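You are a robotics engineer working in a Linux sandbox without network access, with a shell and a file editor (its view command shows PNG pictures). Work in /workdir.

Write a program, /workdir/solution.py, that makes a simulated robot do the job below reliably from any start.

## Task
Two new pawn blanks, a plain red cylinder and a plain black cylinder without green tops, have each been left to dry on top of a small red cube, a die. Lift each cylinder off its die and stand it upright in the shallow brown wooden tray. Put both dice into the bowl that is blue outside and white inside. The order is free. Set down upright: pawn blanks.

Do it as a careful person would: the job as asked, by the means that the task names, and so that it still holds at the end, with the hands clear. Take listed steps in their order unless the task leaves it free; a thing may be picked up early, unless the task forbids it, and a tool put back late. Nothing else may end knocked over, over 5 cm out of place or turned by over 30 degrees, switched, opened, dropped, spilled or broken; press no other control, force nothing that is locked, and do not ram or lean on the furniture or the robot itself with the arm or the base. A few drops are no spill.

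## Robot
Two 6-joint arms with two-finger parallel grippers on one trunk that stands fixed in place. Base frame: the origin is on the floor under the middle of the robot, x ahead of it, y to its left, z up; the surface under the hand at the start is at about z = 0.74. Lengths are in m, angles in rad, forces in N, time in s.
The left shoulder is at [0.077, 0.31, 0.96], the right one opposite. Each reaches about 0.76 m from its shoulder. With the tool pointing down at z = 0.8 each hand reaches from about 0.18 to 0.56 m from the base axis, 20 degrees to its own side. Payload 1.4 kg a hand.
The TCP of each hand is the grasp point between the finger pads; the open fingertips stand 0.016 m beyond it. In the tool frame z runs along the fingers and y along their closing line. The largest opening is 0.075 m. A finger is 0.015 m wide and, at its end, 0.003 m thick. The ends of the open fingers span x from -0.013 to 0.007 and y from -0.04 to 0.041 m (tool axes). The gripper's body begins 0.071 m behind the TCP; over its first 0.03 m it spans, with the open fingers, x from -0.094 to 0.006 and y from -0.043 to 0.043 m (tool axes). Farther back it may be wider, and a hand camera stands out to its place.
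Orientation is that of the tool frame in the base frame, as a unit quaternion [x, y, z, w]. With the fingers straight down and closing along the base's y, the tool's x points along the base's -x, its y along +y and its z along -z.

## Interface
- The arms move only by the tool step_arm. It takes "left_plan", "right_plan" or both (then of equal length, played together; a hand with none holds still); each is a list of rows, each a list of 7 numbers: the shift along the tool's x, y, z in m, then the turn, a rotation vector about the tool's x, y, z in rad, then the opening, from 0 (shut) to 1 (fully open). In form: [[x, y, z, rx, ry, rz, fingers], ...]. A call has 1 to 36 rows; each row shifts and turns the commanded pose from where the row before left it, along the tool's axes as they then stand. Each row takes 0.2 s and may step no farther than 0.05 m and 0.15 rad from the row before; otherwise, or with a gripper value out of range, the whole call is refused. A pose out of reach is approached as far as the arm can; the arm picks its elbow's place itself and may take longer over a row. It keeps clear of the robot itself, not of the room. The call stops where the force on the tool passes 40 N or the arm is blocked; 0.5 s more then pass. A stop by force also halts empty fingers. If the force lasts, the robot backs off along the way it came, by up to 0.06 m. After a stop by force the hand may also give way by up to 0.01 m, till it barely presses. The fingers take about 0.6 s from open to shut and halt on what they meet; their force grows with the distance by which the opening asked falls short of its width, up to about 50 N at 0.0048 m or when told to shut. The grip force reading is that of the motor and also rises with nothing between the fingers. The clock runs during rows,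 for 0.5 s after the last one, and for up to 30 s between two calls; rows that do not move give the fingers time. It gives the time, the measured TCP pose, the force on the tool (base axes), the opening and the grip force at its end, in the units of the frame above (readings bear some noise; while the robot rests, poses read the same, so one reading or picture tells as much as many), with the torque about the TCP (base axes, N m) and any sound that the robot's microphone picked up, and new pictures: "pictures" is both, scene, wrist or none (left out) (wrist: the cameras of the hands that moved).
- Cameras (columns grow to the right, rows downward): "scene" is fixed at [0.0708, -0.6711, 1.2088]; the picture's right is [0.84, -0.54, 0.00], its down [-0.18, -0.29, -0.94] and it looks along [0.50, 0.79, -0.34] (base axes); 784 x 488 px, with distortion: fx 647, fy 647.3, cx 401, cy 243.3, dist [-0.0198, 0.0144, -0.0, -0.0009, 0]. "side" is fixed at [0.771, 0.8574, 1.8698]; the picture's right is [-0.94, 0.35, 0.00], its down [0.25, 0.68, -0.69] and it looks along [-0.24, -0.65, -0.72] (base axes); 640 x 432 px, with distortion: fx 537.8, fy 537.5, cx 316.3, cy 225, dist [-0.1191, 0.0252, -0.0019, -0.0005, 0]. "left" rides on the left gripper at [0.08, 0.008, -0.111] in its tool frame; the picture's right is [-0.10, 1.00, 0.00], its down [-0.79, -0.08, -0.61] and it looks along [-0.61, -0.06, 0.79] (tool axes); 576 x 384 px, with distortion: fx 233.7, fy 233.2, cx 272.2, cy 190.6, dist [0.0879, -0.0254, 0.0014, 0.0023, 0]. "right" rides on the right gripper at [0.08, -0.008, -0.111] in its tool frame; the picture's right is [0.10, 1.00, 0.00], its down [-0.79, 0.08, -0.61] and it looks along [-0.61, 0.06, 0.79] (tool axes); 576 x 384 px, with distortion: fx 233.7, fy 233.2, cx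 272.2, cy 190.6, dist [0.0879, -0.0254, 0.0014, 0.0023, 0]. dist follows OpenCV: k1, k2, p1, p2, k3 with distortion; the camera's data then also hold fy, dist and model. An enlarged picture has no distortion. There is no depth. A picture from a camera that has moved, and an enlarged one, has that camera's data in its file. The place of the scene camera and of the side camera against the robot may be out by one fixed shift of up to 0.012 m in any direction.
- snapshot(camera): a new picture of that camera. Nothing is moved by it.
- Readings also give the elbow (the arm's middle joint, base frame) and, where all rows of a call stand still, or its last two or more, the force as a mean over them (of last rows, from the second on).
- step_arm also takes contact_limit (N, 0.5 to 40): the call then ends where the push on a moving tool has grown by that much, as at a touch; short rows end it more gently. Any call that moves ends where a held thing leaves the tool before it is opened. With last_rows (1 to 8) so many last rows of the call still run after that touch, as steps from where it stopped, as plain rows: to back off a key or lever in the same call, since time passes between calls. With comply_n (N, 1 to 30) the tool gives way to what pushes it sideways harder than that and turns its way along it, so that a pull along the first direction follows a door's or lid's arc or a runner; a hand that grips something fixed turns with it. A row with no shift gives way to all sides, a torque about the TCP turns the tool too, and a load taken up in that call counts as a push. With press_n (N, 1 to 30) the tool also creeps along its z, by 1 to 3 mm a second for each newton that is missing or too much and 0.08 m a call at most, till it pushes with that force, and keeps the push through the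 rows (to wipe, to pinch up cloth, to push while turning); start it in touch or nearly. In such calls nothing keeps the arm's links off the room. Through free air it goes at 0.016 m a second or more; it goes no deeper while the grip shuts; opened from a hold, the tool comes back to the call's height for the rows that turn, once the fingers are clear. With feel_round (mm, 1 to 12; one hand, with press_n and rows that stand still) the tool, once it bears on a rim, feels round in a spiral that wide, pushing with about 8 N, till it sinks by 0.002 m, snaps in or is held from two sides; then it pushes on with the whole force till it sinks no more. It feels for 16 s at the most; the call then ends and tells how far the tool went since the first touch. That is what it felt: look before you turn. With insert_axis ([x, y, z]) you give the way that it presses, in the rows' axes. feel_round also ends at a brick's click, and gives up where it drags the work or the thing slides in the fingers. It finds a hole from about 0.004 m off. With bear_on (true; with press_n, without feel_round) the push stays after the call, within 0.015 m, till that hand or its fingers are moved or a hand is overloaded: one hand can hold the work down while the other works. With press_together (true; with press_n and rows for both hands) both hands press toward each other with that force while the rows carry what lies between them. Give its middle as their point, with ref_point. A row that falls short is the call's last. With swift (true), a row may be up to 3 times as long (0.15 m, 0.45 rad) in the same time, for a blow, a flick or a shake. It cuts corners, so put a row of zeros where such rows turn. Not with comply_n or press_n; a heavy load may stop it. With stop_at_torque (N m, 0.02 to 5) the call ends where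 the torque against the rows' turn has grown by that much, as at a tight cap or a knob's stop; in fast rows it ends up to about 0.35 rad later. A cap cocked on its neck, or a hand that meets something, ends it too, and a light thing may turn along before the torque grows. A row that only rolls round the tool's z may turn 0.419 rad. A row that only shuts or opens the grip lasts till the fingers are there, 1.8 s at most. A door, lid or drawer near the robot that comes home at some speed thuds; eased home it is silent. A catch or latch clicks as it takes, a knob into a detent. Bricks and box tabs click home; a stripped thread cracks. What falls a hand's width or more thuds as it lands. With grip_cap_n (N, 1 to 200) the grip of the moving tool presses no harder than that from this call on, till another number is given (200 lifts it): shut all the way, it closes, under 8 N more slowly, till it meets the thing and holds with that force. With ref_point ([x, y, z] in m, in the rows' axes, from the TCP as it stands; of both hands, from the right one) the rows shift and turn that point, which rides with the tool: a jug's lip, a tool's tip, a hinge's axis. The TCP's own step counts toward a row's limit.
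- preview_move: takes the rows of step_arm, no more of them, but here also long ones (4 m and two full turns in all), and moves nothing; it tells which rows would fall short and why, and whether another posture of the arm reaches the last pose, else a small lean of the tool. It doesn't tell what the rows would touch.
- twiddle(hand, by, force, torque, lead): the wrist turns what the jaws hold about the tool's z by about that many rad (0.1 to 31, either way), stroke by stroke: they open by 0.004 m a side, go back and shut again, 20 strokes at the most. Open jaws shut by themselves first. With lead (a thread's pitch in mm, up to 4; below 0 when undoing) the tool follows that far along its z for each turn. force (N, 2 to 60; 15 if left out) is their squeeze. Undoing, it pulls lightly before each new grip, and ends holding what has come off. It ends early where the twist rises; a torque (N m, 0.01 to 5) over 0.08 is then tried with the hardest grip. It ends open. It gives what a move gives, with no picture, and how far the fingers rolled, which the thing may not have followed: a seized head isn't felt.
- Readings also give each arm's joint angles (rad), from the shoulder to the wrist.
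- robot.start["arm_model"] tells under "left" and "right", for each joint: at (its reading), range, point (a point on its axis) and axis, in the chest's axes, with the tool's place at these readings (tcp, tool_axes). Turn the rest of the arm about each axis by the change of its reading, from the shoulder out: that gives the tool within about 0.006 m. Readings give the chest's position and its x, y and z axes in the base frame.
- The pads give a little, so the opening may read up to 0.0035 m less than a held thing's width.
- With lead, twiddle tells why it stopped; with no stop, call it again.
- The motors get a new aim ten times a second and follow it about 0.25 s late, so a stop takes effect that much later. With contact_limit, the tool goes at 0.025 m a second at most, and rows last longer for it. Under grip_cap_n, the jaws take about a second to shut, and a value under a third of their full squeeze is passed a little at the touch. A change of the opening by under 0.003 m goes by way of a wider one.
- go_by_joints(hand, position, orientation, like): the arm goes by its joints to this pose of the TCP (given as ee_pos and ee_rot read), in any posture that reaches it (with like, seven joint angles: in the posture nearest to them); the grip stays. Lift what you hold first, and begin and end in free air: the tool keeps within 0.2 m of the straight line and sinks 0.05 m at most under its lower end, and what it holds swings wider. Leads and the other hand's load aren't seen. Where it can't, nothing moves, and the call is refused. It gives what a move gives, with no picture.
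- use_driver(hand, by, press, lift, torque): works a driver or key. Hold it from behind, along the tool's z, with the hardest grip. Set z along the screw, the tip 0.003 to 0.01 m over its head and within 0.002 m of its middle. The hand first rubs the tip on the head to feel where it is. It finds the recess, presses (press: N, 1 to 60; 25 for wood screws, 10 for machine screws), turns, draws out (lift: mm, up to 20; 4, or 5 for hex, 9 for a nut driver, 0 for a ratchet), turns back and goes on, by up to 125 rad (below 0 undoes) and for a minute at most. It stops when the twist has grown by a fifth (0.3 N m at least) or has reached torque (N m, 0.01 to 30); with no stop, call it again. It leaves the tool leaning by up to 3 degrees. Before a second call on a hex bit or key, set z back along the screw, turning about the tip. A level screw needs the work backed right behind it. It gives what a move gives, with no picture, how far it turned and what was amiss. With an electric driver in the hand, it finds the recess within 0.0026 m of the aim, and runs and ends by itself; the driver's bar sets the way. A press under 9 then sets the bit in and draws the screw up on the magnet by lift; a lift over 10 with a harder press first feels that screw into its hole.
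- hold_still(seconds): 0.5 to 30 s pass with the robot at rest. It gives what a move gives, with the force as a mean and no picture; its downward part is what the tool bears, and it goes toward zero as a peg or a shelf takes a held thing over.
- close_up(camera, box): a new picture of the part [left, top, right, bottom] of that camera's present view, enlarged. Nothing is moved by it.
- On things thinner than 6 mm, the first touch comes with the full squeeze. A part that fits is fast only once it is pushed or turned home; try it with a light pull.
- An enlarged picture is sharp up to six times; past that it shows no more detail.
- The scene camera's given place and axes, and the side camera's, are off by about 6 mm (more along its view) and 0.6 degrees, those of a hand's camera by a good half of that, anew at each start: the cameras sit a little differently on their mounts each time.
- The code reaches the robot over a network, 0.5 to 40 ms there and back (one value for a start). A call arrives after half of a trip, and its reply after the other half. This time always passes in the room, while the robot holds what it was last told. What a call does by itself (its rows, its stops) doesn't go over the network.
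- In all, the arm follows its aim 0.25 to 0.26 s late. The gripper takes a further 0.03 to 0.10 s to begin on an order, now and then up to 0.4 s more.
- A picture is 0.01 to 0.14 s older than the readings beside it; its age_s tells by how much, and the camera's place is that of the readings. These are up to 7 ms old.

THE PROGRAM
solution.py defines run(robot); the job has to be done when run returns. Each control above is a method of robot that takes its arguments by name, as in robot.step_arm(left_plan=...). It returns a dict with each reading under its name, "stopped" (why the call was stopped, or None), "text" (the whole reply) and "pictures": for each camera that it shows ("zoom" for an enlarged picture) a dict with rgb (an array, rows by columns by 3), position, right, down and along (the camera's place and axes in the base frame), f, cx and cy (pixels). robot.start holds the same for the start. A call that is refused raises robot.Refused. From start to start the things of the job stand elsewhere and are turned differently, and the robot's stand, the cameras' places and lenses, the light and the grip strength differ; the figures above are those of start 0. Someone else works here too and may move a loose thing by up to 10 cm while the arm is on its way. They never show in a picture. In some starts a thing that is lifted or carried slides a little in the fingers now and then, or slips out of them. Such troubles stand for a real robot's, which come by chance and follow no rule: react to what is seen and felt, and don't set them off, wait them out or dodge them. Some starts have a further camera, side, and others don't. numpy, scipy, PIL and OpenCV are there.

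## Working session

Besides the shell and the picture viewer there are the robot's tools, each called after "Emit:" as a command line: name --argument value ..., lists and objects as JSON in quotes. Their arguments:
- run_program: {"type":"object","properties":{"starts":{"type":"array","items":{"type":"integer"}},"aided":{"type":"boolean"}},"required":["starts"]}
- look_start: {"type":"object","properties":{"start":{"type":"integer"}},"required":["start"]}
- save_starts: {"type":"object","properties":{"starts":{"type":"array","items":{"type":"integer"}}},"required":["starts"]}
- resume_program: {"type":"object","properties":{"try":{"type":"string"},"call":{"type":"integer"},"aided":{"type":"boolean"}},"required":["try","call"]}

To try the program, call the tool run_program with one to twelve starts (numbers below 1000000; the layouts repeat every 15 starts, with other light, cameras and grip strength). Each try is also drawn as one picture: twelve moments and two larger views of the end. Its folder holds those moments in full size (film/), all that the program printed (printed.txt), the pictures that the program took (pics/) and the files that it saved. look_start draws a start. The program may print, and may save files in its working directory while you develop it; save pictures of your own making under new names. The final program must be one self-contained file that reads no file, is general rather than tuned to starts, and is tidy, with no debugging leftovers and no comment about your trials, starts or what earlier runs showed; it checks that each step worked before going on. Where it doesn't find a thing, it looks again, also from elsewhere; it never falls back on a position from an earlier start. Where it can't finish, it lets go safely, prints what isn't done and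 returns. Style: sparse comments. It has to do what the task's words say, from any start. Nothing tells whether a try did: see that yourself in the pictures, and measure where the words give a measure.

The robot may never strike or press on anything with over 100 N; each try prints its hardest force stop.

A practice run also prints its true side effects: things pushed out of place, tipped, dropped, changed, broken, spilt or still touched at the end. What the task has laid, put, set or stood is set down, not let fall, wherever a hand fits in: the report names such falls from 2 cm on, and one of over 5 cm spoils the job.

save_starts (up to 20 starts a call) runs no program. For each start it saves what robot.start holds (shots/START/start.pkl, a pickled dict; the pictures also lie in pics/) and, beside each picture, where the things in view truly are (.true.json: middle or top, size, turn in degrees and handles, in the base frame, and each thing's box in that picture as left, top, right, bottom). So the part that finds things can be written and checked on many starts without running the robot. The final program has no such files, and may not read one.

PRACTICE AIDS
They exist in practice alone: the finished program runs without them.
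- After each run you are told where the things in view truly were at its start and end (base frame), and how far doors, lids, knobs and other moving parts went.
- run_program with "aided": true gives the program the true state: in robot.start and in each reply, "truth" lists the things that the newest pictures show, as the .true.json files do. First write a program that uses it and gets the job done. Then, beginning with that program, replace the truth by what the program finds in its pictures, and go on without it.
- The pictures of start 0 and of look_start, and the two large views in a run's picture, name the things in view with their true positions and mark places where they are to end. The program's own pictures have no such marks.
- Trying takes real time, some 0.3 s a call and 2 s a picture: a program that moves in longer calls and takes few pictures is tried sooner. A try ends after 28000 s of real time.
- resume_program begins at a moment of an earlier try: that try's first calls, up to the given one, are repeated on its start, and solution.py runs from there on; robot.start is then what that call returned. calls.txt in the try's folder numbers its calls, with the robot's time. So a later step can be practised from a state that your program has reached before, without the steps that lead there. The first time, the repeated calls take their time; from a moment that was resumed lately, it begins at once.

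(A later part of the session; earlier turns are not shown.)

Emit:
run_program --starts '[129,144,159,174,189,204,126,132]'

```text
start 129: the program ran to its end; ended at 136 s after 132 calls; force stops 0; side effects: none; picture: runs/026_start129/film.png
truly, at the start (base frame, m): pawn blank middle [0.48, 0.15, 0.771], turned -90.0 degrees; piece tray top [0.634, 0.13, 0.745], turned -179.0 degrees; pawn blank middle [0.48, 0.0, 0.771], turned -90.0 degrees; dice middle [0.48, 0.15, 0.748], turned -90.0 degrees; bowl middle [0.682, -0.045, 0.774], turned -157.0 degrees; dice middle [0.48, 0.0, 0.748], turned -90.0 degrees; piece tray middle [0.634, 0.13, 0.751], turned -179.0 degrees
truly, at the end (base frame, m): pawn blank middle [0.607, 0.129, 0.76], turned -88.0 degrees; piece tray top [0.634, 0.13, 0.745], turned -179.0 degrees; pawn blank middle [0.671, 0.127, 0.76], turned -70.0 degrees; dice middle [0.705, -0.043, 0.756], turned 37.0 degrees; bowl middle [0.682, -0.045, 0.774], turned -157.0 degrees; dice middle [0.693, -0.026, 0.756], turned -29.0 degrees; work light switch middle [0.592, -0.44, 0.769], turned to 10.0 degrees (shut -10.0, open 10.0); kitchen scale tare button middle [0.609, -0.31, 0.759], slid to -0.0 (shut 0.0, open 0.002); adapter plug middle [0.67, -0.44, 0.788], turned 90.0 degrees
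truly, parts that move: work light switch turns from -10 (shut) to 10 (open) degrees: 10 at the start, 10 to 10 on the way, 10 at the end; kitchen scale tare button slides from 0 (shut) to 2 (open) mm: -0 at the start, -0 to -0 on the way, -0 at the end; clock start key slides from 0 (shut) to 2 (open) mm: -0 at the start, -0 to -0 on the way, -0 at the end; clock minutes key slides from 0 (shut) to 2 (open) mm: -0 at the start, -0 to -0 on the way, -0 at the end; clock clear key slides from 0 (shut) to 2 (open) mm: -0 at the start, -0 to -0 on the way, -0 at the end; clock rocker turns from -6 (shut) to 6 (open) degrees: 6 at the start, 6 to 6 on the way, 6 at the end; clock battery lid turns from 0 (shut) to 110 (open) degrees: -0 at the start, -0 to -0 on the way, -0 at the end; top desk pedestal drawer slides from 0 (shut) to 455 (open) mm: 0 at the start, 0 to 0 on the way, 0 at the end
Both pawn blanks stand in the tray and both dice lie in the bowl.

start 144: the program ran to its end; ended at 139 s after 134 calls; force stops 0; side effects: none; picture: runs/026_start144/film.png
truly, at the start (base frame, m): pawn blank middle [0.48, 0.15, 0.771], turned -90.0 degrees; piece tray top [0.634, 0.13, 0.745], turned -179.0 degrees; pawn blank middle [0.48, 0.0, 0.771], turned -90.0 degrees; dice middle [0.48, 0.15, 0.748], turned -90.0 degrees; bowl middle [0.682, -0.045, 0.774], turned -157.0 degrees; dice middle [0.48, 0.0, 0.748], turned -90.0 degrees; piece tray middle [0.634, 0.13, 0.751], turned -179.0 degrees; kitchen scale tare button middle [0.609, -0.31, 0.759], slid to -0.0 (shut 0.0, open 0.002)
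truly, at the end (base frame, m): pawn blank middle [0.609, 0.13, 0.76], turned -88.0 degrees; piece tray top [0.634, 0.13, 0.745], turned -179.0 degrees; pawn blank middle [0.67, 0.129, 0.76], turned -71.0 degrees; dice middle [0.704, -0.046, 0.756], turned 34.0 degrees; bowl middle [0.682, -0.045, 0.774], turned -157.0 degrees; dice middle [0.692, -0.025, 0.756], turned -40.0 degrees; work light switch middle [0.592, -0.44, 0.769], turned to 10.0 degrees (shut -10.0, open 10.0); kitchen scale tare button middle [0.609, -0.31, 0.759], slid to -0.0 (shut 0.0, open 0.002); adapter plug middle [0.67, -0.44, 0.788], turned 90.0 degrees
truly, parts that move: kitchen scale tare button slides from 0 (shut) to 2 (open) mm: -0 at the start, -0 to -0 on the way, -0 at the end; work light switch turns from -10 (shut) to 10 (open) degrees: 10 at the start, 10 to 10 on the way, 10 at the end; clock start key slides from 0 (shut) to 2 (open) mm: -0 at the start, -0 to -0 on the way, -0 at the end; clock minutes key slides from 0 (shut) to 2 (open) mm: -0 at the start, -0 to -0 on the way, -0 at the end; clock clear key slides from 0 (shut) to 2 (open) mm: -0 at the start, -0 to -0 on the way, -0 at the end; clock rocker turns from -6 (shut) to 6 (open) degrees: 6 at the start, 6 to 6 on the way, 6 at the end; clock battery lid turns from 0 (shut) to 110 (open) degrees: -0 at the start, -0 to -0 on the way, -0 at the end; top desk pedestal drawer slides from 0 (shut) to 455 (open) mm: 0 at the start, 0 to 0 on the way, 0 at the end
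Both pawn blanks stand in the tray and both dice lie in the bowl.

start 159: the program ran to its end; ended at 136 s after 134 calls; force stops 0; side effects: none; picture: runs/026_start159/film.png
truly, at the start (base frame, m): pawn blank middle [0.48, 0.15, 0.771], turned -90.0 degrees; piece tray top [0.634, 0.13, 0.745], turned -179.0 degrees; pawn blank middle [0.48, 0.0, 0.771], turned -90.0 degrees; dice middle [0.48, 0.15, 0.748], turned -90.0 degrees; bowl middle [0.682, -0.045, 0.774], turned -157.0 degrees; dice middle [0.48, 0.0, 0.748], turned -90.0 degrees; piece tray middle [0.634, 0.13, 0.751], turned -179.0 degrees; kitchen scale tare button middle [0.609, -0.31, 0.759], slid to -0.0 (shut 0.0, open 0.002)
truly, at the end (base frame, m): pawn blank middle [0.608, 0.13, 0.76], turned -88.0 degrees; piece tray top [0.634, 0.13, 0.745], turned -179.0 degrees; pawn blank middle [0.668, 0.129, 0.76], turned -70.0 degrees; dice middle [0.703, -0.056, 0.756], turned 14.0 degrees; bowl middle [0.682, -0.045, 0.774], turned -157.0 degrees; dice middle [0.696, -0.024, 0.756], turned -44.0 degrees; work light switch middle [0.592, -0.44, 0.769], turned to 10.0 degrees (shut -10.0, open 10.0); kitchen scale tare button middle [0.609, -0.31, 0.759], slid to -0.0 (shut 0.0, open 0.002); adapter plug middle [0.67, -0.44, 0.788], turned 90.0 degrees
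truly, parts that move: kitchen scale tare button slides from 0 (shut) to 2 (open) mm: -0 at the start, -0 to -0 on the way, -0 at the end; work light switch turns from -10 (shut) to 10 (open) degrees: 10 at the start, 10 to 10 on the way, 10 at the end; clock start key slides from 0 (shut) to 2 (open) mm: -0 at the start, -0 to -0 on the way, -0 at the end; clock minutes key slides from 0 (shut) to 2 (open) mm: -0 at the start, -0 to -0 on the way, -0 at the end; clock clear key slides from 0 (shut) to 2 (open) mm: -0 at the start, -0 to -0 on the way, -0 at the end; clock rocker turns from -6 (shut) to 6 (open) degrees: 6 at the start, 6 to 6 on the way, 6 at the end; clock battery lid turns from 0 (shut) to 110 (open) degrees: -0 at the start, -0 to -0 on the way, -0 at the end; top desk pedestal drawer slides from 0 (shut) to 455 (open) mm: 0 at the start, 0 to 0 on the way, 0 at the end
Both pawn blanks stand in the tray and both dice lie in the bowl.

start 174: the program ran to its end; ended at 144 s after 137 calls; force stops 0; side effects: none; picture: runs/026_start174/film.png
truly, at the start (base frame, m): pawn blank middle [0.48, 0.15, 0.771], turned -90.0 degrees; piece tray top [0.634, 0.13, 0.745], turned -179.0 degrees; pawn blank middle [0.48, 0.0, 0.771], turned -90.0 degrees; dice middle [0.48, 0.15, 0.748], turned -90.0 degrees; bowl middle [0.682, -0.045, 0.774], turned -157.0 degrees; dice middle [0.48, 0.0, 0.748], turned -90.0 degrees
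truly, at the end (base frame, m): pawn blank middle [0.607, 0.129, 0.76], turned -88.0 degrees; piece tray top [0.634, 0.13, 0.745], turned -179.0 degrees; pawn blank middle [0.669, 0.129, 0.76], turned -56.0 degrees; dice middle [0.703, -0.048, 0.756], turned 34.0 degrees; bowl middle [0.682, -0.045, 0.774], turned -157.0 degrees; dice middle [0.698, -0.021, 0.759], turned -45.0 degrees; work light switch middle [0.592, -0.44, 0.769], turned to 10.0 degrees (shut -10.0, open 10.0); kitchen scale tare button middle [0.609, -0.31, 0.759], slid to -0.0 (shut 0.0, open 0.002); adapter plug middle [0.67, -0.44, 0.788], turned 90.0 degrees
truly, parts that move: work light switch turns from -10 (shut) to 10 (open) degrees: 10 at the start, 10 to 10 on the way, 10 at the end; kitchen scale tare button slides from 0 (shut) to 2 (open) mm: -0 at the start, -0 to -0 on the way, -0 at the end; clock start key slides from 0 (shut) to 2 (open) mm: -0 at the start, -0 to -0 on the way, -0 at the end; clock minutes key slides from 0 (shut) to 2 (open) mm: -0 at the start, -0 to -0 on the way, -0 at the end; clock clear key slides from 0 (shut) to 2 (open) mm: -0 at the start, -0 to -0 on the way, -0 at the end; clock rocker turns from -6 (shut) to 6 (open) degrees: 6 at the start, 6 to 6 on the way, 6 at the end; clock battery lid turns from 0 (shut) to 110 (open) degrees: -0 at the start, -0 to -0 on the way, -0 at the end; top desk pedestal drawer slides from 0 (shut) to 455 (open) mm: 0 at the start, 0 to 0 on the way, 0 at the end
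Both pawn blanks stand in the tray and both dice lie in the bowl.

start 189: the program ran to its end; ended at 137 s after 131 calls; force stops 0; side effects: none; picture: runs/026_start189/film.png
truly, at the start (base frame, m): pawn blank middle [0.48, 0.15, 0.771], turned -90.0 degrees; piece tray top [0.634, 0.13, 0.745], turned -179.0 degrees; pawn blank middle [0.48, 0.0, 0.771], turned -90.0 degrees; dice middle [0.48, 0.15, 0.748], turned -90.0 degrees; bowl middle [0.682, -0.045, 0.774], turned -157.0 degrees; dice middle [0.48, 0.0, 0.748], turned -90.0 degrees
truly, at the end (base frame, m): pawn blank middle [0.605, 0.128, 0.76], turned -88.0 degrees; piece tray top [0.634, 0.13, 0.745], turned -179.0 degrees; pawn blank middle [0.673, 0.129, 0.76], turned -55.0 degrees; dice middle [0.712, -0.046, 0.759], turned 167.0 degrees; bowl middle [0.682, -0.045, 0.774], turned -157.0 degrees; dice middle [0.697, -0.026, 0.756], turned -41.0 degrees; work light switch middle [0.592, -0.44, 0.769], turned to 10.0 degrees (shut -10.0, open 10.0); kitchen scale tare button middle [0.609, -0.31, 0.759], slid to -0.0 (shut 0.0, open 0.002); adapter plug middle [0.67, -0.44, 0.788], turned 90.0 degrees
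truly, parts that move: work light switch turns from -10 (shut) to 10 (open) degrees: 10 at the start, 10 to 10 on the way, 10 at the end; kitchen scale tare button slides from 0 (shut) to 2 (open) mm: -0 at the start, -0 to -0 on the way, -0 at the end; clock start key slides from 0 (shut) to 2 (open) mm: -0 at the start, -0 to -0 on the way, -0 at the end; clock minutes key slides from 0 (shut) to 2 (open) mm: -0 at the start, -0 to -0 on the way, -0 at the end; clock clear key slides from 0 (shut) to 2 (open) mm: -0 at the start, -0 to -0 on the way, -0 at the end; clock rocker turns from -6 (shut) to 6 (open) degrees: 6 at the start, 6 to 6 on the way, 6 at the end; clock battery lid turns from 0 (shut) to 110 (open) degrees: -0 at the start, -0 to -0 on the way, -0 at the end; top desk pedestal drawer slides from 0 (shut) to 455 (open) mm: 0 at the start, 0 to 0 on the way, 0 at the end
Both pawn blanks stand in the tray and both dice lie in the bowl.

start 204: the program ran to its end; ended at 133 s after 131 calls; force stops 0; side effects: none; picture: runs/026_start204/film.png
truly, at the start (base frame, m): pawn blank middle [0.48, 0.15, 0.771], turned -90.0 degrees; piece tray top [0.634, 0.13, 0.745], turned -179.0 degrees; pawn blank middle [0.48, 0.0, 0.771], turned -90.0 degrees; dice middle [0.48, 0.15, 0.748], turned -90.0 degrees; bowl middle [0.682, -0.045, 0.774], turned -157.0 degrees; dice middle [0.48, 0.0, 0.748], turned -90.0 degrees; piece tray middle [0.634, 0.13, 0.751], turned -179.0 degrees
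truly, at the end (base frame, m): pawn blank middle [0.609, 0.128, 0.76], turned -88.0 degrees; piece tray top [0.634, 0.13, 0.745], turned -179.0 degrees; pawn blank middle [0.674, 0.126, 0.76], turned -56.0 degrees; dice middle [0.705, -0.047, 0.756], turned 22.0 degrees; bowl middle [0.682, -0.045, 0.774], turned -157.0 degrees; dice middle [0.701, -0.026, 0.759], turned -66.0 degrees; work light switch middle [0.592, -0.44, 0.769], turned to 10.0 degrees (shut -10.0, open 10.0); kitchen scale tare button middle [0.609, -0.31, 0.759], slid to -0.0 (shut 0.0, open 0.002); adapter plug middle [0.67, -0.44, 0.788], turned 90.0 degrees
truly, parts that move: work light switch turns from -10 (shut) to 10 (open) degrees: 10 at the start, 10 to 10 on the way, 10 at the end; kitchen scale tare button slides from 0 (shut) to 2 (open) mm: -0 at the start, -0 to -0 on the way, -0 at the end; clock start key slides from 0 (shut) to 2 (open) mm: -0 at the start, -0 to -0 on the way, -0 at the end; clock minutes key slides from 0 (shut) to 2 (open) mm: -0 at the start, -0 to -0 on the way, -0 at the end; clock clear key slides from 0 (shut) to 2 (open) mm: -0 at the start, -0 to -0 on the way, -0 at the end; clock rocker turns from -6 (shut) to 6 (open) degrees: 6 at the start, 6 to 6 on the way, 6 at the end; clock battery lid turns from 0 (shut) to 110 (open) degrees: -0 at the start, -0 to -0 on the way, -0 at the end; top desk pedestal drawer slides from 0 (shut) to 455 (open) mm: 0 at the start, 0 to 0 on the way, 0 at the end
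Both pawn blanks stand in the tray and both dice lie in the bowl.

start 126: the program ran to its end; ended at 143 s after 138 calls; force stops 0; side effects: none; picture: runs/026_start126/film.png
truly, at the start (base frame, m): pawn blank middle [0.48, 0.1, 0.771], turned -90.0 degrees; piece tray top [0.731, 0.132, 0.745], turned 91.0 degrees; pawn blank middle [0.48, -0.05, 0.771], turned -90.0 degrees; dice middle [0.48, 0.1, 0.748], turned -90.0 degrees; bowl middle [0.649, -0.081, 0.774], turned -173.0 degrees; dice middle [0.48, -0.05, 0.748], turned -90.0 degrees; kitchen scale tare button middle [0.609, -0.36, 0.759], slid to -0.0 (shut 0.0, open 0.002)
truly, at the end (base frame, m): pawn blank middle [0.733, 0.149, 0.76], turned -76.0 degrees; piece tray top [0.732, 0.132, 0.745], turned 91.0 degrees; pawn blank middle [0.726, 0.102, 0.76], turned -57.0 degrees; dice middle [0.66, -0.078, 0.756], turned -159.0 degrees; bowl middle [0.649, -0.081, 0.774], turned -173.0 degrees; dice middle [0.635, -0.085, 0.756], turned -69.0 degrees; work light switch middle [0.592, -0.49, 0.769], turned to 10.0 degrees (shut -10.0, open 10.0); kitchen scale tare button middle [0.609, -0.36, 0.759], slid to -0.0 (shut 0.0, open 0.002); adapter plug middle [0.67, -0.49, 0.788], turned 90.0 degrees
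truly, parts that move: kitchen scale tare button slides from 0 (shut) to 2 (open) mm: -0 at the start, -0 to -0 on the way, -0 at the end; work light switch turns from -10 (shut) to 10 (open) degrees: 10 at the start, 10 to 10 on the way, 10 at the end; clock start key slides from 0 (shut) to 2 (open) mm: -0 at the start, -0 to -0 on the way, -0 at the end; clock minutes key slides from 0 (shut) to 2 (open) mm: -0 at the start, -0 to -0 on the way, -0 at the end; clock clear key slides from 0 (shut) to 2 (open) mm: -0 at the start, -0 to -0 on the way, -0 at the end; clock rocker turns from -6 (shut) to 6 (open) degrees: 6 at the start, 6 to 6 on the way, 6 at the end; clock battery lid turns from 0 (shut) to 110 (open) degrees: -0 at the start, -0 to -0 on the way, -0 at the end; top desk pedestal drawer slides from 0 (shut) to 455 (open) mm: 0 at the start, 0 to 0 on the way, 0 at the end
Both pawn blanks stand in the tray and both dice lie in the bowl.

start 132: the program ran to its end; ended at 139 s after 134 calls; force stops 0; side effects: none; picture: runs/026_start132/film.png
truly, at the start (base frame, m): pawn blank middle [0.48, 0.1, 0.771], turned -90.0 degrees; piece tray top [0.674, 0.148, 0.745], turned 43.0 degrees; pawn blank middle [0.48, -0.05, 0.771], turned -90.0 degrees; dice middle [0.48, 0.1, 0.748], turned -90.0 degrees; bowl middle [0.658, -0.094, 0.774], turned 27.0 degrees; dice middle [0.48, -0.05, 0.748], turned -90.0 degrees; kitchen scale tare button middle [0.609, -0.36, 0.759], slid to -0.0 (shut 0.0, open 0.002)
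truly, at the end (base frame, m): pawn blank middle [0.668, 0.135, 0.76], turned -79.0 degrees; piece tray top [0.674, 0.148, 0.745], turned 43.0 degrees; pawn blank middle [0.702, 0.169, 0.76], turned -90.0 degrees; dice middle [0.675, -0.087, 0.756], turned -160.0 degrees; bowl middle [0.658, -0.094, 0.774], turned 27.0 degrees; dice middle [0.646, -0.099, 0.756], turned -70.0 degrees; work light switch middle [0.592, -0.49, 0.769], turned to 10.0 degrees (shut -10.0, open 10.0); kitchen scale tare button middle [0.609, -0.36, 0.759], slid to -0.0 (shut 0.0, open 0.002); adapter plug middle [0.67, -0.49, 0.788], turned 90.0 degrees
truly, parts that move: kitchen scale tare button slides from 0 (shut) to 2 (open) mm: -0 at the start, -0 to -0 on the way, -0 at the end; work light switch turns from -10 (shut) to 10 (open) degrees: 10 at the start, 10 to 10 on the way, 10 at the end; clock start key slides from 0 (shut) to 2 (open) mm: -0 at the start, -0 to -0 on the way, -0 at the end; clock minutes key slides from 0 (shut) to 2 (open) mm: -0 at the start, -0 to -0 on the way, -0 at the end; clock clear key slides from 0 (shut) to 2 (open) mm: -0 at the start, -0 to -0 on the way, -0 at the end; clock rocker turns from -6 (shut) to 6 (open) degrees: 6 at the start, 6 to 6 on the way, 6 at the end; clock battery lid turns from 0 (shut) to 110 (open) degrees: -0 at the start, -0 to -0 on the way, -0 at the end; top desk pedestal drawer slides from 0 (shut) to 455 (open) mm: 0 at the start, 0 to 0 on the way, 0 at the end
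Both pawn blanks stand in the tray and both dice lie in the bowl.
```

Emit:
run_program --starts '[300,301,302,303,304,305,307,308,310,311,313,314]'

```text
start 300: the program ran to its end; ended at 131 s after 141 calls; force stops 0; side effects: none; picture: runs/027_start300/film.png
truly, at the start (base frame, m): pawn blank middle [0.43, 0.05, 0.771], turned -90.0 degrees; piece tray top [0.586, 0.088, 0.745], turned 41.0 degrees; pawn blank middle [0.43, -0.1, 0.771], turned -90.0 degrees; dice middle [0.43, 0.05, 0.748], turned -90.0 degrees; bowl middle [0.623, -0.167, 0.774], turned 15.0 degrees; dice middle [0.43, -0.1, 0.748], turned -90.0 degrees; piece tray middle [0.586, 0.088, 0.751], turned 41.0 degrees; kitchen scale tare button middle [0.559, -0.41, 0.759], slid to -0.0 (shut 0.0, open 0.002)
truly, at the end (base frame, m): pawn blank middle [0.613, 0.107, 0.76], turned -60.0 degrees; piece tray top [0.586, 0.088, 0.745], turned 41.0 degrees; pawn blank middle [0.567, 0.072, 0.76], turned -82.0 degrees; dice middle [0.602, -0.173, 0.756], turned -166.0 degrees; bowl middle [0.623, -0.167, 0.774], turned 15.0 degrees; dice middle [0.633, -0.165, 0.756], turned -74.0 degrees; work light switch middle [0.542, -0.54, 0.769], turned to 10.0 degrees (shut -10.0, open 10.0); kitchen scale tare button middle [0.559, -0.41, 0.759], slid to -0.0 (shut 0.0, open 0.002); adapter plug middle [0.62, -0.54, 0.788], turned 90.0 degrees; chess rook middle [0.655, 0.498, 0.795], turned -91.0 degrees; chess knight middle [0.682, 0.497, 0.798], turned -60.0 degrees; kitchen scale middle [0.645, -0.355, 0.749], turned -90.0 degrees
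truly, parts that move: kitchen scale tare button slides from 0 (shut) to 2 (open) mm: -0 at the start, -0 to -0 on the way, -0 at the end; work light switch turns from -10 (shut) to 10 (open) degrees: 10 at the start, 10 to 10 on the way, 10 at the end; clock start key slides from 0 (shut) to 2 (open) mm: -0 at the start, -0 to -0 on the way, -0 at the end; clock minutes key slides from 0 (shut) to 2 (open) mm: -0 at the start, -0 to -0 on the way, -0 at the end; clock clear key slides from 0 (shut) to 2 (open) mm: -0 at the start, -0 to -0 on the way, -0 at the end; clock rocker turns from -6 (shut) to 6 (open) degrees: 6 at the start, 6 to 6 on the way, 6 at the end; clock battery lid turns from 0 (shut) to 110 (open) degrees: -0 at the start, -0 to -0 on the way, -0 at the end; top desk pedestal drawer slides from 0 (shut) to 455 (open) mm: 0 at the start, 0 to 0 on the way, 0 at the end
Both pawn blanks stand in the tray and both dice lie in the bowl.

start 301: the program ran to its end; ended at 129 s after 145 calls; force stops 0; side effects: none; picture: runs/027_start301/film.png
truly, at the start (base frame, m): pawn blank middle [0.38, 0.1, 0.771], turned -90.0 degrees; piece tray top [0.518, 0.158, 0.745], turned 138.0 degrees; pawn blank middle [0.38, -0.05, 0.771], turned -90.0 degrees; dice middle [0.38, 0.1, 0.748], turned -90.0 degrees; bowl middle [0.51, -0.065, 0.774], turned -8.0 degrees; dice middle [0.38, -0.05, 0.748], turned -90.0 degrees; piece tray middle [0.518, 0.158, 0.751], turned 138.0 degrees; kitchen scale tare button middle [0.509, -0.36, 0.759], slid to -0.0 (shut 0.0, open 0.002)
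truly, at the end (base frame, m): pawn blank middle [0.541, 0.138, 0.76], turned -77.0 degrees; piece tray top [0.518, 0.158, 0.745], turned 137.0 degrees; pawn blank middle [0.501, 0.178, 0.76], turned -57.0 degrees; dice middle [0.516, -0.068, 0.756], turned -43.0 degrees; bowl middle [0.51, -0.065, 0.774], turned -8.0 degrees; dice middle [0.491, -0.049, 0.756], turned -130.0 degrees; work light switch middle [0.492, -0.49, 0.769], turned to 10.0 degrees (shut -10.0, open 10.0); kitchen scale tare button middle [0.509, -0.36, 0.759], slid to -0.0 (shut 0.0, open 0.002); adapter plug middle [0.57, -0.49, 0.788], turned 90.0 degrees; chess rook middle [0.604, 0.548, 0.795], turned -91.0 degrees; chess pawn middle [0.604, 0.579, 0.793], turned -98.0 degrees; chess knight middle [0.632, 0.547, 0.798], turned -60.0 degrees; chess pawn middle [0.628, 0.579, 0.793], turned -140.0 degrees; kitchen scale middle [0.595, -0.305, 0.749], turned -90.0 degrees; chess bishop middle [0.657, 0.55, 0.798], turned -4.0 degrees; chess pawn middle [0.656, 0.579, 0.793], turned -35.0 degrees
truly, parts that move: kitchen scale tare button slides from 0 (shut) to 2 (open) mm: -0 at the start, -0 to -0 on the way, -0 at the end; work light switch turns from -10 (shut) to 10 (open) degrees: 10 at the start, 10 to 10 on the way, 10 at the end; clock start key slides from 0 (shut) to 2 (open) mm: -0 at the start, -0 to -0 on the way, -0 at the end; clock minutes key slides from 0 (shut) to 2 (open) mm: -0 at the start, -0 to -0 on the way, -0 at the end; clock clear key slides from 0 (shut) to 2 (open) mm: -0 at the start, -0 to -0 on the way, -0 at the end; clock rocker turns from -6 (shut) to 6 (open) degrees: 6 at the start, 6 to 6 on the way, 6 at the end; clock battery lid turns from 0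 (shut) to 110 (open) degrees: -0 at the start, -0 to -0 on the way, -0 at the end
Trying again: the die is not where it was.
Both pawn blanks stand in the tray and both dice lie in the bowl.

start 302: the program ran to its end; ended at 152 s after 145 calls; force stops 0; side effects: none; picture: runs/027_start302/film.png
truly, at the start (base frame, m): pawn blank middle [0.38, 0.1, 0.771], turned -90.0 degrees; piece tray top [0.518, 0.123, 0.745], turned 95.0 degrees; pawn blank middle [0.38, -0.05, 0.771], turned -90.0 degrees; dice middle [0.38, 0.1, 0.748], turned -90.0 degrees; bowl middle [0.606, -0.121, 0.774], turned -174.0 degrees; dice middle [0.38, -0.05, 0.748], turned -90.0 degrees; piece tray middle [0.518, 0.123, 0.751], turned 95.0 degrees; kitchen scale tare button middle [0.509, -0.36, 0.759], slid to -0.0 (shut 0.0, open 0.002)
truly, at the end (base frame, m): pawn blank middle [0.516, 0.152, 0.76], turned -105.0 degrees; piece tray top [0.518, 0.123, 0.745], turned 95.0 degrees; pawn blank middle [0.525, 0.11, 0.76], turned -86.0 degrees; dice middle [0.612, -0.118, 0.756], turned -161.0 degrees; bowl middle [0.606, -0.121, 0.774], turned -174.0 degrees; dice middle [0.59, -0.128, 0.756], turned -71.0 degrees; work light switch middle [0.492, -0.49, 0.769], turned to 10.0 degrees (shut -10.0, open 10.0); kitchen scale tare button middle [0.509, -0.36, 0.759], slid to -0.0 (shut 0.0, open 0.002); adapter plug middle [0.57, -0.49, 0.788], turned 90.0 degrees; chess rook middle [0.605, 0.548, 0.795], turned -91.0 degrees; chess pawn middle [0.604, 0.579, 0.793], turned -98.0 degrees; chess knight middle [0.632, 0.547, 0.798], turned -60.0 degrees; chess pawn middle [0.628, 0.578, 0.793], turned -140.0 degrees; kitchen scale middle [0.595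, -0.305, 0.749], turned -90.0 degrees; chess bishop middle [0.657, 0.55, 0.798], turned -4.0 degrees; chess pawn middle [0.657, 0.579, 0.793], turned -35.0 degrees
truly, parts that move: kitchen scale tare button slides from 0 (shut) to 2 (open) mm: -0 at the start, -0 to -0 on the way, -0 at the end; work light switch turns from -10 (shut) to 10 (open) degrees: 10 at the start, 10 to 10 on the way, 10 at the end; clock start key slides from 0 (shut) to 2 (open) mm: -0 at the start, -0 to -0 on the way, -0 at the end; clock minutes key slides from 0 (shut) to 2 (open) mm: -0 at the start, -0 to -0 on the way, -0 at the end; clock clear key slides from 0 (shut) to 2 (open) mm: -0 at the start, -0 to -0 on the way, -0 at the end; clock rocker turns from -6 (shut) to 6 (open) degrees: 6 at the start, 6 to 6 on the way, 6 at the end; clock battery lid turns from 0 (shut) to 110 (open) degrees: -0 at the start, -0 to -0 on the way, -0 at the end
Both pawn blanks stand in the tray and both dice lie in the bowl.

start 303: the program ran to its end; ended at 148 s after 149 calls; force stops 0; side effects: none; picture: runs/027_start303/film.png
truly, at the start (base frame, m): pawn blank middle [0.43, 0.05, 0.771], turned -90.0 degrees; piece tray top [0.623, 0.118, 0.745], turned -173.0 degrees; pawn blank middle [0.43, -0.1, 0.771], turned -90.0 degrees; dice middle [0.43, 0.05, 0.748], turned -90.0 degrees; bowl middle [0.576, -0.149, 0.774], turned 59.0 degrees; dice middle [0.43, -0.1, 0.748], turned -90.0 degrees; piece tray middle [0.623, 0.118, 0.751], turned -173.0 degrees
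truly, at the end (base frame, m): pawn blank middle [0.66, 0.121, 0.76], turned -72.0 degrees; piece tray top [0.623, 0.118, 0.745], turned -173.0 degrees; pawn blank middle [0.597, 0.113, 0.76], turned -47.0 degrees; dice middle [0.582, -0.147, 0.756], turned -161.0 degrees; bowl middle [0.576, -0.149, 0.774], turned 59.0 degrees; dice middle [0.556, -0.156, 0.756], turned -72.0 degrees; work light switch middle [0.542, -0.54, 0.769], turned to 10.0 degrees (shut -10.0, open 10.0); kitchen scale tare button middle [0.559, -0.41, 0.759], slid to -0.0 (shut 0.0, open 0.002); adapter plug middle [0.62, -0.54, 0.788], turned 90.0 degrees; chess rook middle [0.655, 0.498, 0.795], turned -91.0 degrees; chess pawn middle [0.654, 0.529, 0.793], turned -98.0 degrees; chess knight middle [0.682, 0.497, 0.798], turned -60.0 degrees; kitchen scale middle [0.645, -0.355, 0.749], turned -90.0 degrees
truly, parts that move: kitchen scale tare button slides from 0 (shut) to 2 (open) mm: -0 at the start, -0 to -0 on the way, -0 at the end; work light switch turns from -10 (shut) to 10 (open) degrees: 10 at the start, 10 to 10 on the way, 10 at the end; clock start key slides from 0 (shut) to 2 (open) mm: -0 at the start, -0 to -0 on the way, -0 at the end; clock minutes key slides from 0 (shut) to 2 (open) mm: -0 at the start, -0 to -0 on the way, -0 at the end; clock clear key slides from 0 (shut) to 2 (open) mm: -0 at the start, -0 to -0 on the way, -0 at the end; clock rocker turns from -6 (shut) to 6 (open) degrees: 6 at the start, 6 to 6 on the way, 6 at the end; clock battery lid turns from 0 (shut) to 110 (open) degrees: -0 at the start, -0 to -0 on the way, -0 at the end
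Both pawn blanks stand in the tray and both dice lie in the bowl.

start 304: the program ran to its end; ended at 146 s after 140 calls; force stops 0; side effects: none; picture: runs/027_start304/film.png
truly, at the start (base frame, m): pawn blank middle [0.48, 0.05, 0.771], turned -90.0 degrees; piece tray top [0.59, 0.086, 0.745], turned -125.0 degrees; pawn blank middle [0.48, -0.1, 0.771], turned -90.0 degrees; dice middle [0.48, 0.05, 0.748], turned -90.0 degrees; bowl middle [0.646, -0.115, 0.774], turned 168.0 degrees; dice middle [0.48, -0.1, 0.748], turned -90.0 degrees
truly, at the end (base frame, m): pawn blank middle [0.614, 0.109, 0.76], turned -93.0 degrees; piece tray top [0.59, 0.086, 0.745], turned -125.0 degrees; pawn blank middle [0.579, 0.062, 0.76], turned -66.0 degrees; dice middle [0.662, -0.112, 0.756], turned -72.0 degrees; bowl middle [0.646, -0.115, 0.774], turned 168.0 degrees; dice middle [0.631, -0.121, 0.756], turned -72.0 degrees; work light switch middle [0.592, -0.54, 0.769], turned to 10.0 degrees (shut -10.0, open 10.0); kitchen scale tare button middle [0.609, -0.41, 0.759], slid to -0.0 (shut 0.0, open 0.002); adapter plug middle [0.67, -0.54, 0.788], turned 90.0 degrees
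truly, parts that move: work light switch turns from -10 (shut) to 10 (open) degrees: 10 at the start, 10 to 10 on the way, 10 at the end; kitchen scale tare button slides from 0 (shut) to 2 (open) mm: -0 at the start, -0 to -0 on the way, -0 at the end; clock start key slides from 0 (shut) to 2 (open) mm: -0 at the start, -0 to -0 on the way, -0 at the end; clock minutes key slides from 0 (shut) to 2 (open) mm: -0 at the start, -0 to -0 on the way, -0 at the end; clock clear key slides from 0 (shut) to 2 (open) mm: -0 at the start, -0 to -0 on the way, -0 at the end; clock rocker turns from -6 (shut) to 6 (open) degrees: 6 at the start, 6 to 6 on the way, 6 at the end; clock battery lid turns from 0 (shut) to 110 (open) degrees: -0 at the start, -0 to -0 on the way, -0 at the end
Both pawn blanks stand in the tray and both dice lie in the bowl.

start 305: the program ran to its end; ended at 136 s after 145 calls; force stops 0; side effects: none; picture: runs/027_start305/film.png
truly, at the start (base frame, m): pawn blank middle [0.43, 0.05, 0.771], turned -90.0 degrees; piece tray top [0.573, 0.096, 0.745], turned 7.0 degrees; pawn blank middle [0.43, -0.1, 0.771], turned -90.0 degrees; dice middle [0.43, 0.05, 0.748], turned -90.0 degrees; bowl middle [0.58, -0.059, 0.774], turned -5.0 degrees; dice middle [0.43, -0.1, 0.748], turned -90.0 degrees; piece tray middle [0.573, 0.096, 0.751], turned 7.0 degrees
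truly, at the end (base frame, m): pawn blank middle [0.61, 0.098, 0.76], turned -76.0 degrees; piece tray top [0.573, 0.096, 0.745], turned 7.0 degrees; pawn blank middle [0.549, 0.09, 0.76], turned -51.0 degrees; dice middle [0.598, -0.075, 0.756], turned -141.0 degrees; bowl middle [0.58, -0.059, 0.774], turned -5.0 degrees; dice middle [0.582, -0.047, 0.756], turned -46.0 degrees; work light switch middle [0.542, -0.54, 0.769], turned to 10.0 degrees (shut -10.0, open 10.0); kitchen scale tare button middle [0.559, -0.41, 0.759], slid to -0.0 (shut 0.0, open 0.002); adapter plug middle [0.62, -0.54, 0.788], turned 90.0 degrees; chess rook middle [0.654, 0.498, 0.795], turned -91.0 degrees; chess pawn middle [0.654, 0.529, 0.793], turned -98.0 degrees; kitchen scale middle [0.645, -0.355, 0.749], turned -90.0 degrees; chess knight middle [0.682, 0.497, 0.798], turned -60.0 degrees; chess pawn middle [0.678, 0.529, 0.793], turned -140.0 degrees
truly, parts that move: work light switch turns from -10 (shut) to 10 (open) degrees: 10 at the start, 10 to 10 on the way, 10 at the end; kitchen scale tare button slides from 0 (shut) to 2 (open) mm: -0 at the start, -0 to -0 on the way, -0 at the end; clock start key slides from 0 (shut) to 2 (open) mm: -0 at the start, -0 to -0 on the way, -0 at the end; clock minutes key slides from 0 (shut) to 2 (open) mm: -0 at the start, -0 to -0 on the way, -0 at the end; clock clear key slides from 0 (shut) to 2 (open) mm: -0 at the start, -0 to -0 on the way, -0 at the end; clock rocker turns from -6 (shut) to 6 (open) degrees: 6 at the start, 6 to 6 on the way, 6 at the end; clock battery lid turns from 0 (shut) to 110 (open) degrees: -0 at the start, -0 to -0 on the way, -0 at the end; top desk pedestal drawer slides from 0 (shut) to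 455 (open) mm: 0 at the start, 0 to 0 on the way, 0 at the end
Both pawn blanks stand in the tray and both dice lie in the bowl.

start 307: the program ran to its end; ended at 131 s after 136 calls; force stops 0; side effects: none; picture: runs/027_start307/film.png
truly, at the start (base frame, m): pawn blank middle [0.38, 0.05, 0.771], turned -90.0 degrees; piece tray top [0.501, 0.09, 0.745], turned -140.0 degrees; pawn blank middle [0.38, -0.1, 0.771], turned -90.0 degrees; dice middle [0.38, 0.05, 0.748], turned -90.0 degrees; bowl middle [0.6, -0.134, 0.774], turned 109.0 degrees; dice middle [0.38, -0.1, 0.748], turned -90.0 degrees; chess rook middle [0.605, 0.498, 0.795], turned -91.0 degrees; chess pawn middle [0.604, 0.529, 0.793], turned -98.0 degrees; chess knight middle [0.632, 0.497, 0.798], turned -60.0 degrees; chess pawn middle [0.628, 0.528, 0.793], turned -140.0 degrees; kitchen scale tare button middle [0.509, -0.41, 0.759], slid to -0.0 (shut 0.0, open 0.002); chess bishop middle [0.657, 0.5, 0.798], turned -4.0 degrees; piece tray middle [0.501, 0.09, 0.751], turned -140.0 degrees; chess pawn middle [0.657, 0.529, 0.793], turned -35.0 degrees; chess pawn middle [0.601, 0.67, 0.793], turned -52.0 degrees
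truly, at the end (base frame, m): pawn blank middle [0.534, 0.109, 0.76], turned -88.0 degrees; piece tray top [0.501, 0.09, 0.745], turned -140.0 degrees; pawn blank middle [0.479, 0.072, 0.76], turned -80.0 degrees; dice middle [0.577, -0.141, 0.756], turned -73.0 degrees; bowl middle [0.6, -0.134, 0.774], turned 109.0 degrees; dice middle [0.601, -0.134, 0.756], turned -74.0 degrees; work light switch middle [0.492, -0.54, 0.769], turned to 10.0 degrees (shut -10.0, open 10.0); kitchen scale tare button middle [0.509, -0.41, 0.759], slid to -0.0 (shut 0.0, open 0.002); adapter plug middle [0.57, -0.54, 0.788], turned 90.0 degrees; chess rook middle [0.605, 0.498, 0.795], turned -91.0 degrees; chess knight middle [0.632, 0.497, 0.798], turned -60.0 degrees; chess pawn middle [0.628, 0.528, 0.793], turned -140.0 degrees; kitchen scale middle [0.595, -0.355, 0.749], turned -90.0 degrees; chess bishop middle [0.657, 0.5, 0.798], turned -4.0 degrees; chess pawn middle [0.657, 0.529, 0.793], turned -35.0 degrees; chess king middle [0.685, 0.499, 0.803], turned -48.0 degrees
truly, parts that move: kitchen scale tare button slides from 0 (shut) to 2 (open) mm: -0 at the start, -0 to -0 on the way, -0 at the end; work light switch turns from -10 (shut) to 10 (open) degrees: 10 at the start, 10 to 10 on the way, 10 at the end; clock start key slides from 0 (shut) to 2 (open) mm: -0 at the start, -0 to -0 on the way, -0 at the end; clock minutes key slides from 0 (shut) to 2 (open) mm: -0 at the start, -0 to -0 on the way, -0 at the end; clock clear key slides from 0 (shut) to 2 (open) mm: -0 at the start, -0 to -0 on the way, -0 at the end; clock rocker turns from -6 (shut) to 6 (open) degrees: 6 at the start, 6 to 6 on the way, 6 at the end; clock battery lid turns from 0 (shut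) to 110 (open) degrees: -0 at the start, -0 to -0 on the way, -0 at the end
Both pawn blanks stand in the tray and both dice lie in the bowl.

start 308: the program ran to its end; ended at 151 s after 144 calls; force stops 0; side effects: none; picture: runs/027_start308/film.png
truly, at the start (base frame, m): pawn blank middle [0.43, 0.1, 0.771], turned -90.0 degrees; piece tray top [0.643, 0.046, 0.745], turned -15.0 degrees; pawn blank middle [0.43, -0.05, 0.771], turned -90.0 degrees; dice middle [0.43, 0.1, 0.748], turned -90.0 degrees; bowl middle [0.577, -0.123, 0.774], turned -3.0 degrees; dice middle [0.43, -0.05, 0.748], turned -90.0 degrees; kitchen scale tare button middle [0.559, -0.36, 0.759], slid to -0.0 (shut 0.0, open 0.002); piece tray middle [0.643, 0.046, 0.751], turned -15.0 degrees
truly, at the end (base frame, m): pawn blank middle [0.623, 0.051, 0.76], turned -87.0 degrees; piece tray top [0.643, 0.046, 0.745], turned -15.0 degrees; pawn blank middle [0.681, 0.037, 0.76], turned -53.0 degrees; dice middle [0.573, -0.124, 0.756], turned -76.0 degrees; bowl middle [0.577, -0.123, 0.774], turned -3.0 degrees; dice middle [0.594, -0.13, 0.756], turned -93.0 degrees; work light switch middle [0.542, -0.49, 0.769], turned to 10.0 degrees (shut -10.0, open 10.0); kitchen scale tare button middle [0.559, -0.36, 0.759], slid to -0.0 (shut 0.0, open 0.002); adapter plug middle [0.62, -0.49, 0.788], turned 90.0 degrees
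truly, parts that move: kitchen scale tare button slides from 0 (shut) to 2 (open) mm: -0 at the start, -0 to -0 on the way, -0 at the end; work light switch turns from -10 (shut) to 10 (open) degrees: 10 at the start, 10 to 10 on the way, 10 at the end; clock start key slides from 0 (shut) to 2 (open) mm: -0 at the start, -0 to -0 on the way, -0 at the end; clock minutes key slides from 0 (shut) to 2 (open) mm: -0 at the start, -0 to -0 on the way, -0 at the end; clock clear key slides from 0 (shut) to 2 (open) mm: -0 at the start, -0 to -0 on the way, -0 at the end; clock rocker turns from -6 (shut) to 6 (open) degrees: 6 at the start, 6 to 6 on the way, 6 at the end; clock battery lid turns from 0 (shut) to 110 (open) degrees: -0 at the start, -0 to -0 on the way, -0 at the end
Trying again: the die is not where it was.
Both pawn blanks stand in the tray and both dice lie in the bowl.

start 310: the program ran to its end; ended at 123 s after 138 calls; force stops 0; side effects: none; picture: runs/027_start310/film.png
truly, at the start (base frame, m): pawn blank middle [0.43, 0.15, 0.771], turned -90.0 degrees; piece tray top [0.541, 0.193, 0.745], turned -62.0 degrees; pawn blank middle [0.43, 0.0, 0.771], turned -90.0 degrees; dice middle [0.43, 0.15, 0.748], turned -90.0 degrees; bowl middle [0.537, -0.003, 0.774], turned 6.0 degrees; dice middle [0.43, 0.0, 0.748], turned -90.0 degrees; piece tray middle [0.541, 0.193, 0.751], turned -62.0 degrees
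truly, at the end (base frame, m): pawn blank middle [0.557, 0.164, 0.76], turned -83.0 degrees; piece tray top [0.541, 0.193, 0.745], turned -62.0 degrees; pawn blank middle [0.527, 0.22, 0.76], turned -119.0 degrees; dice middle [0.544, -0.008, 0.756], turned -122.0 degrees; bowl middle [0.537, -0.003, 0.774], turned 6.0 degrees; dice middle [0.519, 0.008, 0.756], turned -122.0 degrees; work light switch middle [0.542, -0.44, 0.769], turned to 10.0 degrees (shut -10.0, open 10.0); adapter plug middle [0.62, -0.44, 0.788], turned 90.0 degrees; kitchen scale tare button middle [0.559, -0.31, 0.759], slid to -0.0 (shut 0.0, open 0.002); chess rook middle [0.655, 0.598, 0.795], turned -91.0 degrees; piece tray middle [0.541, 0.193, 0.751], turned -62.0 degrees; chess pawn middle [0.654, 0.629, 0.793], turned -98.0 degrees
truly, parts that move: work light switch turns from -10 (shut) to 10 (open) degrees: 10 at the start, 10 to 10 on the way, 10 at the end; kitchen scale tare button slides from 0 (shut) to 2 (open) mm: -0 at the start, -0 to -0 on the way, -0 at the end; clock start key slides from 0 (shut) to 2 (open) mm: -0 at the start, -0 to -0 on the way, -0 at the end; clock minutes key slides from 0 (shut) to 2 (open) mm: -0 at the start, -0 to -0 on the way, -0 at the end; clock clear key slides from 0 (shut) to 2 (open) mm: -0 at the start, -0 to -0 on the way, -0 at the end; clock rocker turns from -6 (shut) to 6 (open) degrees: 6 at the start, 6 to 6 on the way, 6 at the end; clock battery lid turns from 0 (shut) to 110 (open) degrees: -0 at the start, -0 to -0 on the way, -0 at the end; top desk pedestal drawer slides from 0 (shut) to 455 (open) mm: 0 at the start, 0 to 0 on the way, 0 at the end
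Both pawn blanks stand in the tray and both dice lie in the bowl.

start 311: the program ran to its end; ended at 143 s after 139 calls; force stops 0; side effects: none; picture: runs/027_start311/film.png
truly, at the start (base frame, m): pawn blank middle [0.38, 0.05, 0.771], turned -90.0 degrees; piece tray top [0.624, 0.063, 0.745], turned 63.0 degrees; pawn blank middle [0.38, -0.1, 0.771], turned -90.0 degrees; dice middle [0.38, 0.05, 0.748], turned -90.0 degrees; bowl middle [0.495, -0.142, 0.774], turned -14.0 degrees; dice middle [0.38, -0.1, 0.748], turned -90.0 degrees; kitchen scale tare button middle [0.509, -0.41, 0.759], slid to -0.0 (shut 0.0, open 0.002); chess rook middle [0.605, 0.498, 0.795], turned -91.0 degrees; chess pawn middle [0.604, 0.529, 0.793], turned -98.0 degrees; chess knight middle [0.632, 0.497, 0.798], turned -60.0 degrees; chess pawn middle [0.628, 0.528, 0.793], turned -140.0 degrees; kitchen scale middle [0.595, -0.355, 0.749], turned -90.0 degrees
truly, at the end (base frame, m): pawn blank middle [0.615, 0.033, 0.76], turned -92.0 degrees; piece tray top [0.624, 0.063, 0.745], turned 63.0 degrees; pawn blank middle [0.643, 0.089, 0.76], turned -58.0 degrees; dice middle [0.503, -0.15, 0.756], turned -135.0 degrees; bowl middle [0.495, -0.142, 0.774], turned -14.0 degrees; dice middle [0.477, -0.151, 0.756], turned -67.0 degrees; work light switch middle [0.492, -0.54, 0.769], turned to 10.0 degrees (shut -10.0, open 10.0); kitchen scale tare button middle [0.509, -0.41, 0.759], slid to -0.0 (shut 0.0, open 0.002); adapter plug middle [0.57, -0.54, 0.788], turned 90.0 degrees; chess rook middle [0.605, 0.498, 0.795], turned -91.0 degrees; chess pawn middle [0.604, 0.529, 0.793], turned -98.0 degrees; chess knight middle [0.632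, 0.497, 0.798], turned -60.0 degrees; chess pawn middle [0.628, 0.528, 0.793], turned -140.0 degrees; kitchen scale middle [0.595, -0.355, 0.749], turned -90.0 degrees; chess bishop middle [0.657, 0.5, 0.798], turned -4.0 degrees; chess pawn middle [0.657, 0.529, 0.793], turned -35.0 degrees
truly, parts that move: kitchen scale tare button slides from 0 (shut) to 2 (open) mm: -0 at the start, -0 to -0 on the way, -0 at the end; work light switch turns from -10 (shut) to 10 (open) degrees: 10 at the start, 10 to 10 on the way, 10 at the end; clock start key slides from 0 (shut) to 2 (open) mm: -0 at the start, -0 to -0 on the way, -0 at the end; clock minutes key slides from 0 (shut) to 2 (open) mm: -0 at the start, -0 to -0 on the way, -0 at the end; clock clear key slides from 0 (shut) to 2 (open) mm: -0 at the start, -0 to -0 on the way, -0 at the end; clock rocker turns from -6 (shut) to 6 (open) degrees: 6 at the start, 6 to 6 on the way, 6 at the end; clock battery lid turns from 0 (shut) to 110 (open) degrees: -0 at the start, -0 to -0 on the way, -0 at the end
Both pawn blanks stand in the tray and both dice lie in the bowl.

start 313: the program ran to its end; ended at 146 s after 139 calls; force stops 0; side effects: none; picture: runs/027_start313/film.png
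truly, at the start (base frame, m): pawn blank middle [0.43, 0.1, 0.771], turned -90.0 degrees; piece tray top [0.652, 0.131, 0.745], turned 19.0 degrees; pawn blank middle [0.43, -0.05, 0.771], turned -90.0 degrees; dice middle [0.43, 0.1, 0.748], turned -90.0 degrees; bowl middle [0.612, -0.059, 0.774], turned -8.0 degrees; dice middle [0.43, -0.05, 0.748], turned -90.0 degrees
truly, at the end (base frame, m): pawn blank middle [0.63, 0.12, 0.76], turned -64.0 degrees; piece tray top [0.652, 0.131, 0.745], turned 19.0 degrees; pawn blank middle [0.685, 0.142, 0.76], turned -46.0 degrees; dice middle [0.621, -0.057, 0.756], turned -155.0 degrees; bowl middle [0.612, -0.059, 0.774], turned -8.0 degrees; dice middle [0.597, -0.069, 0.756], turned -66.0 degrees; work light switch middle [0.542, -0.49, 0.769], turned to 10.0 degrees (shut -10.0, open 10.0); kitchen scale tare button middle [0.559, -0.36, 0.759], slid to -0.0 (shut 0.0, open 0.002); adapter plug middle [0.62, -0.49, 0.788], turned 90.0 degrees; chess rook middle [0.655, 0.548, 0.795], turned -91.0 degrees; chess pawn middle [0.654, 0.579, 0.793], turned -98.0 degrees; chess knight middle [0.682, 0.547, 0.798], turned -60.0 degrees; kitchen scale middle [0.645, -0.305, 0.749], turned -90.0 degrees
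truly, parts that move: work light switch turns from -10 (shut) to 10 (open) degrees: 10 at the start, 10 to 10 on the way, 10 at the end; kitchen scale tare button slides from 0 (shut) to 2 (open) mm: -0 at the start, -0 to -0 on the way, -0 at the end; clock start key slides from 0 (shut) to 2 (open) mm: -0 at the start, -0 to -0 on the way, -0 at the end; clock minutes key slides from 0 (shut) to 2 (open) mm: -0 at the start, -0 to -0 on the way, -0 at the end; clock clear key slides from 0 (shut) to 2 (open) mm: -0 at the start, -0 to -0 on the way, -0 at the end; clock rocker turns from -6 (shut) to 6 (open) degrees: 6 at the start, 6 to 6 on the way, 6 at the end; clock battery lid turns from 0 (shut) to 110 (open) degrees: -0 at the start, -0 to -0 on the way, -0 at the end; top desk pedestal drawer slides from 0 (shut) to 455 (open) mm: 0 at the start, 0 to 0 on the way, 0 at the end
Both pawn blanks stand in the tray and both dice lie in the bowl.

start 314: the program ran to its end; ended at 145 s after 152 calls; force stops 0; side effects: none; picture: runs/027_start314/film.png
truly, at the start (base frame, m): pawn blank middle [0.43, 0.05, 0.771], turned -90.0 degrees; piece tray top [0.535, 0.054, 0.745], turned 106.0 degrees; pawn blank middle [0.43, -0.1, 0.771], turned -90.0 degrees; dice middle [0.43, 0.05, 0.748], turned -90.0 degrees; bowl middle [0.562, -0.158, 0.774], turned 64.0 degrees; dice middle [0.43, -0.1, 0.748], turned -90.0 degrees; piece tray middle [0.535, 0.054, 0.751], turned 106.0 degrees; chess rook middle [0.655, 0.498, 0.795], turned -91.0 degrees
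truly, at the end (base frame, m): pawn blank middle [0.55, 0.024, 0.76], turned -100.0 degrees; piece tray top [0.535, 0.054, 0.745], turned 106.0 degrees; pawn blank middle [0.532, 0.086, 0.76], turned -79.0 degrees; dice middle [0.542, -0.165, 0.756], turned -74.0 degrees; bowl middle [0.562, -0.158, 0.774], turned 64.0 degrees; dice middle [0.566, -0.157, 0.756], turned -75.0 degrees; work light switch middle [0.542, -0.54, 0.769], turned to 10.0 degrees (shut -10.0, open 10.0); kitchen scale tare button middle [0.559, -0.41, 0.759], slid to -0.0 (shut 0.0, open 0.002); adapter plug middle [0.62, -0.54, 0.788], turned 90.0 degrees; chess rook middle [0.655, 0.498, 0.795], turned -91.0 degrees; chess pawn middle [0.654, 0.529, 0.793], turned -98.0 degrees; chess knight middle [0.682, 0.497, 0.798], turned -60.0 degrees; chess pawn middle [0.678, 0.528, 0.793], turned -140.0 degrees; kitchen scale middle [0.645, -0.355, 0.749], turned -90.0 degrees
truly, parts that move: kitchen scale tare button slides from 0 (shut) to 2 (open) mm: -0 at the start, -0 to -0 on the way, -0 at the end; work light switch turns from -10 (shut) to 10 (open) degrees: 10 at the start, 10 to 10 on the way, 10 at the end; clock start key slides from 0 (shut) to 2 (open) mm: -0 at the start, -0 to -0 on the way, -0 at the end; clock minutes key slides from 0 (shut) to 2 (open) mm: -0 at the start, -0 to -0 on the way, -0 at the end; clock clear key slides from 0 (shut) to 2 (open) mm: -0 at the start, -0 to -0 on the way, -0 at the end; clock rocker turns from -6 (shut) to 6 (open) degrees: 6 at the start, 6 to 6 on the way, 6 at the end; clock battery lid turns from 0 (shut) to 110 (open) degrees: -0 at the start, -0 to -0 on the way, -0 at the end
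Trying again: the die is not where it was.
Both pawn blanks stand in the tray and both dice lie in the bowl.
```

```bash
cd /workdir && cmp lib.py solution.py && echo "solution.py unchanged" && grep -nE "open\(|pickle|truth|import " solution.py; grep -n "#" solution.py; python3 - <<'EOF'
import glob, numpy as np, cv2
from PIL import Image
rows=[]
for s in (301,308,314):
    fs=sorted(glob.glob(f'runs/027_start{s}/film/*'))
    print(s,[f.split('/')[-1] for f in fs])
EOF
```

```text
solution.py unchanged
2:from contextlib import suppress
3:from itertools import product
5:import cv2
6:import numpy as np
7:from scipy.linalg import block_diag
8:from scipy.optimize import least_squares
9:from scipy.spatial.transform import Rotation
28:# Sections of a finger along the tool's z: z, front x, back x, thickness.
580:    # One more unknown goes in front: how far blur moves all edges inward.
800:        # A black stack accounts for two patches of colour, so it counts for more.
959:        # Dice go to either side of the middle, and a finger may brush one that lies there already.
961:        # Near the end of its reach the hand only gets to the far side, where they have to lie abreast.
978:        # The far side is filled first, so that the hand need not reach over anything later.
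1367:        # Over the bare table there is nothing to judge the hand's height by.
301 ['00_0s.png', '01_11s.png', '02_22s.png', '03_34s.png', '04_46s.png', '05_58s.png', '06_72s.png', '07_84s.png', '08_95s.png', '09_107s.png', '10_120s.png', '11_129s.png']
308 ['00_0s.png', '01_10s.png', '02_21s.png', '03_38s.png', '04_49s.png', '05_61s.png', '06_76s.png', '07_91s.png', '08_104s.png', '09_125s.png', '10_140s.png', '11_151s.png']
314 ['00_0s.png', '01_13s.png', '02_24s.png', '03_42s.png', '04_53s.png', '05_64s.png', '06_76s.png', '07_89s.png', '08_100s.png', '09_119s.png', '10_133s.png', '11_145s.png']
```

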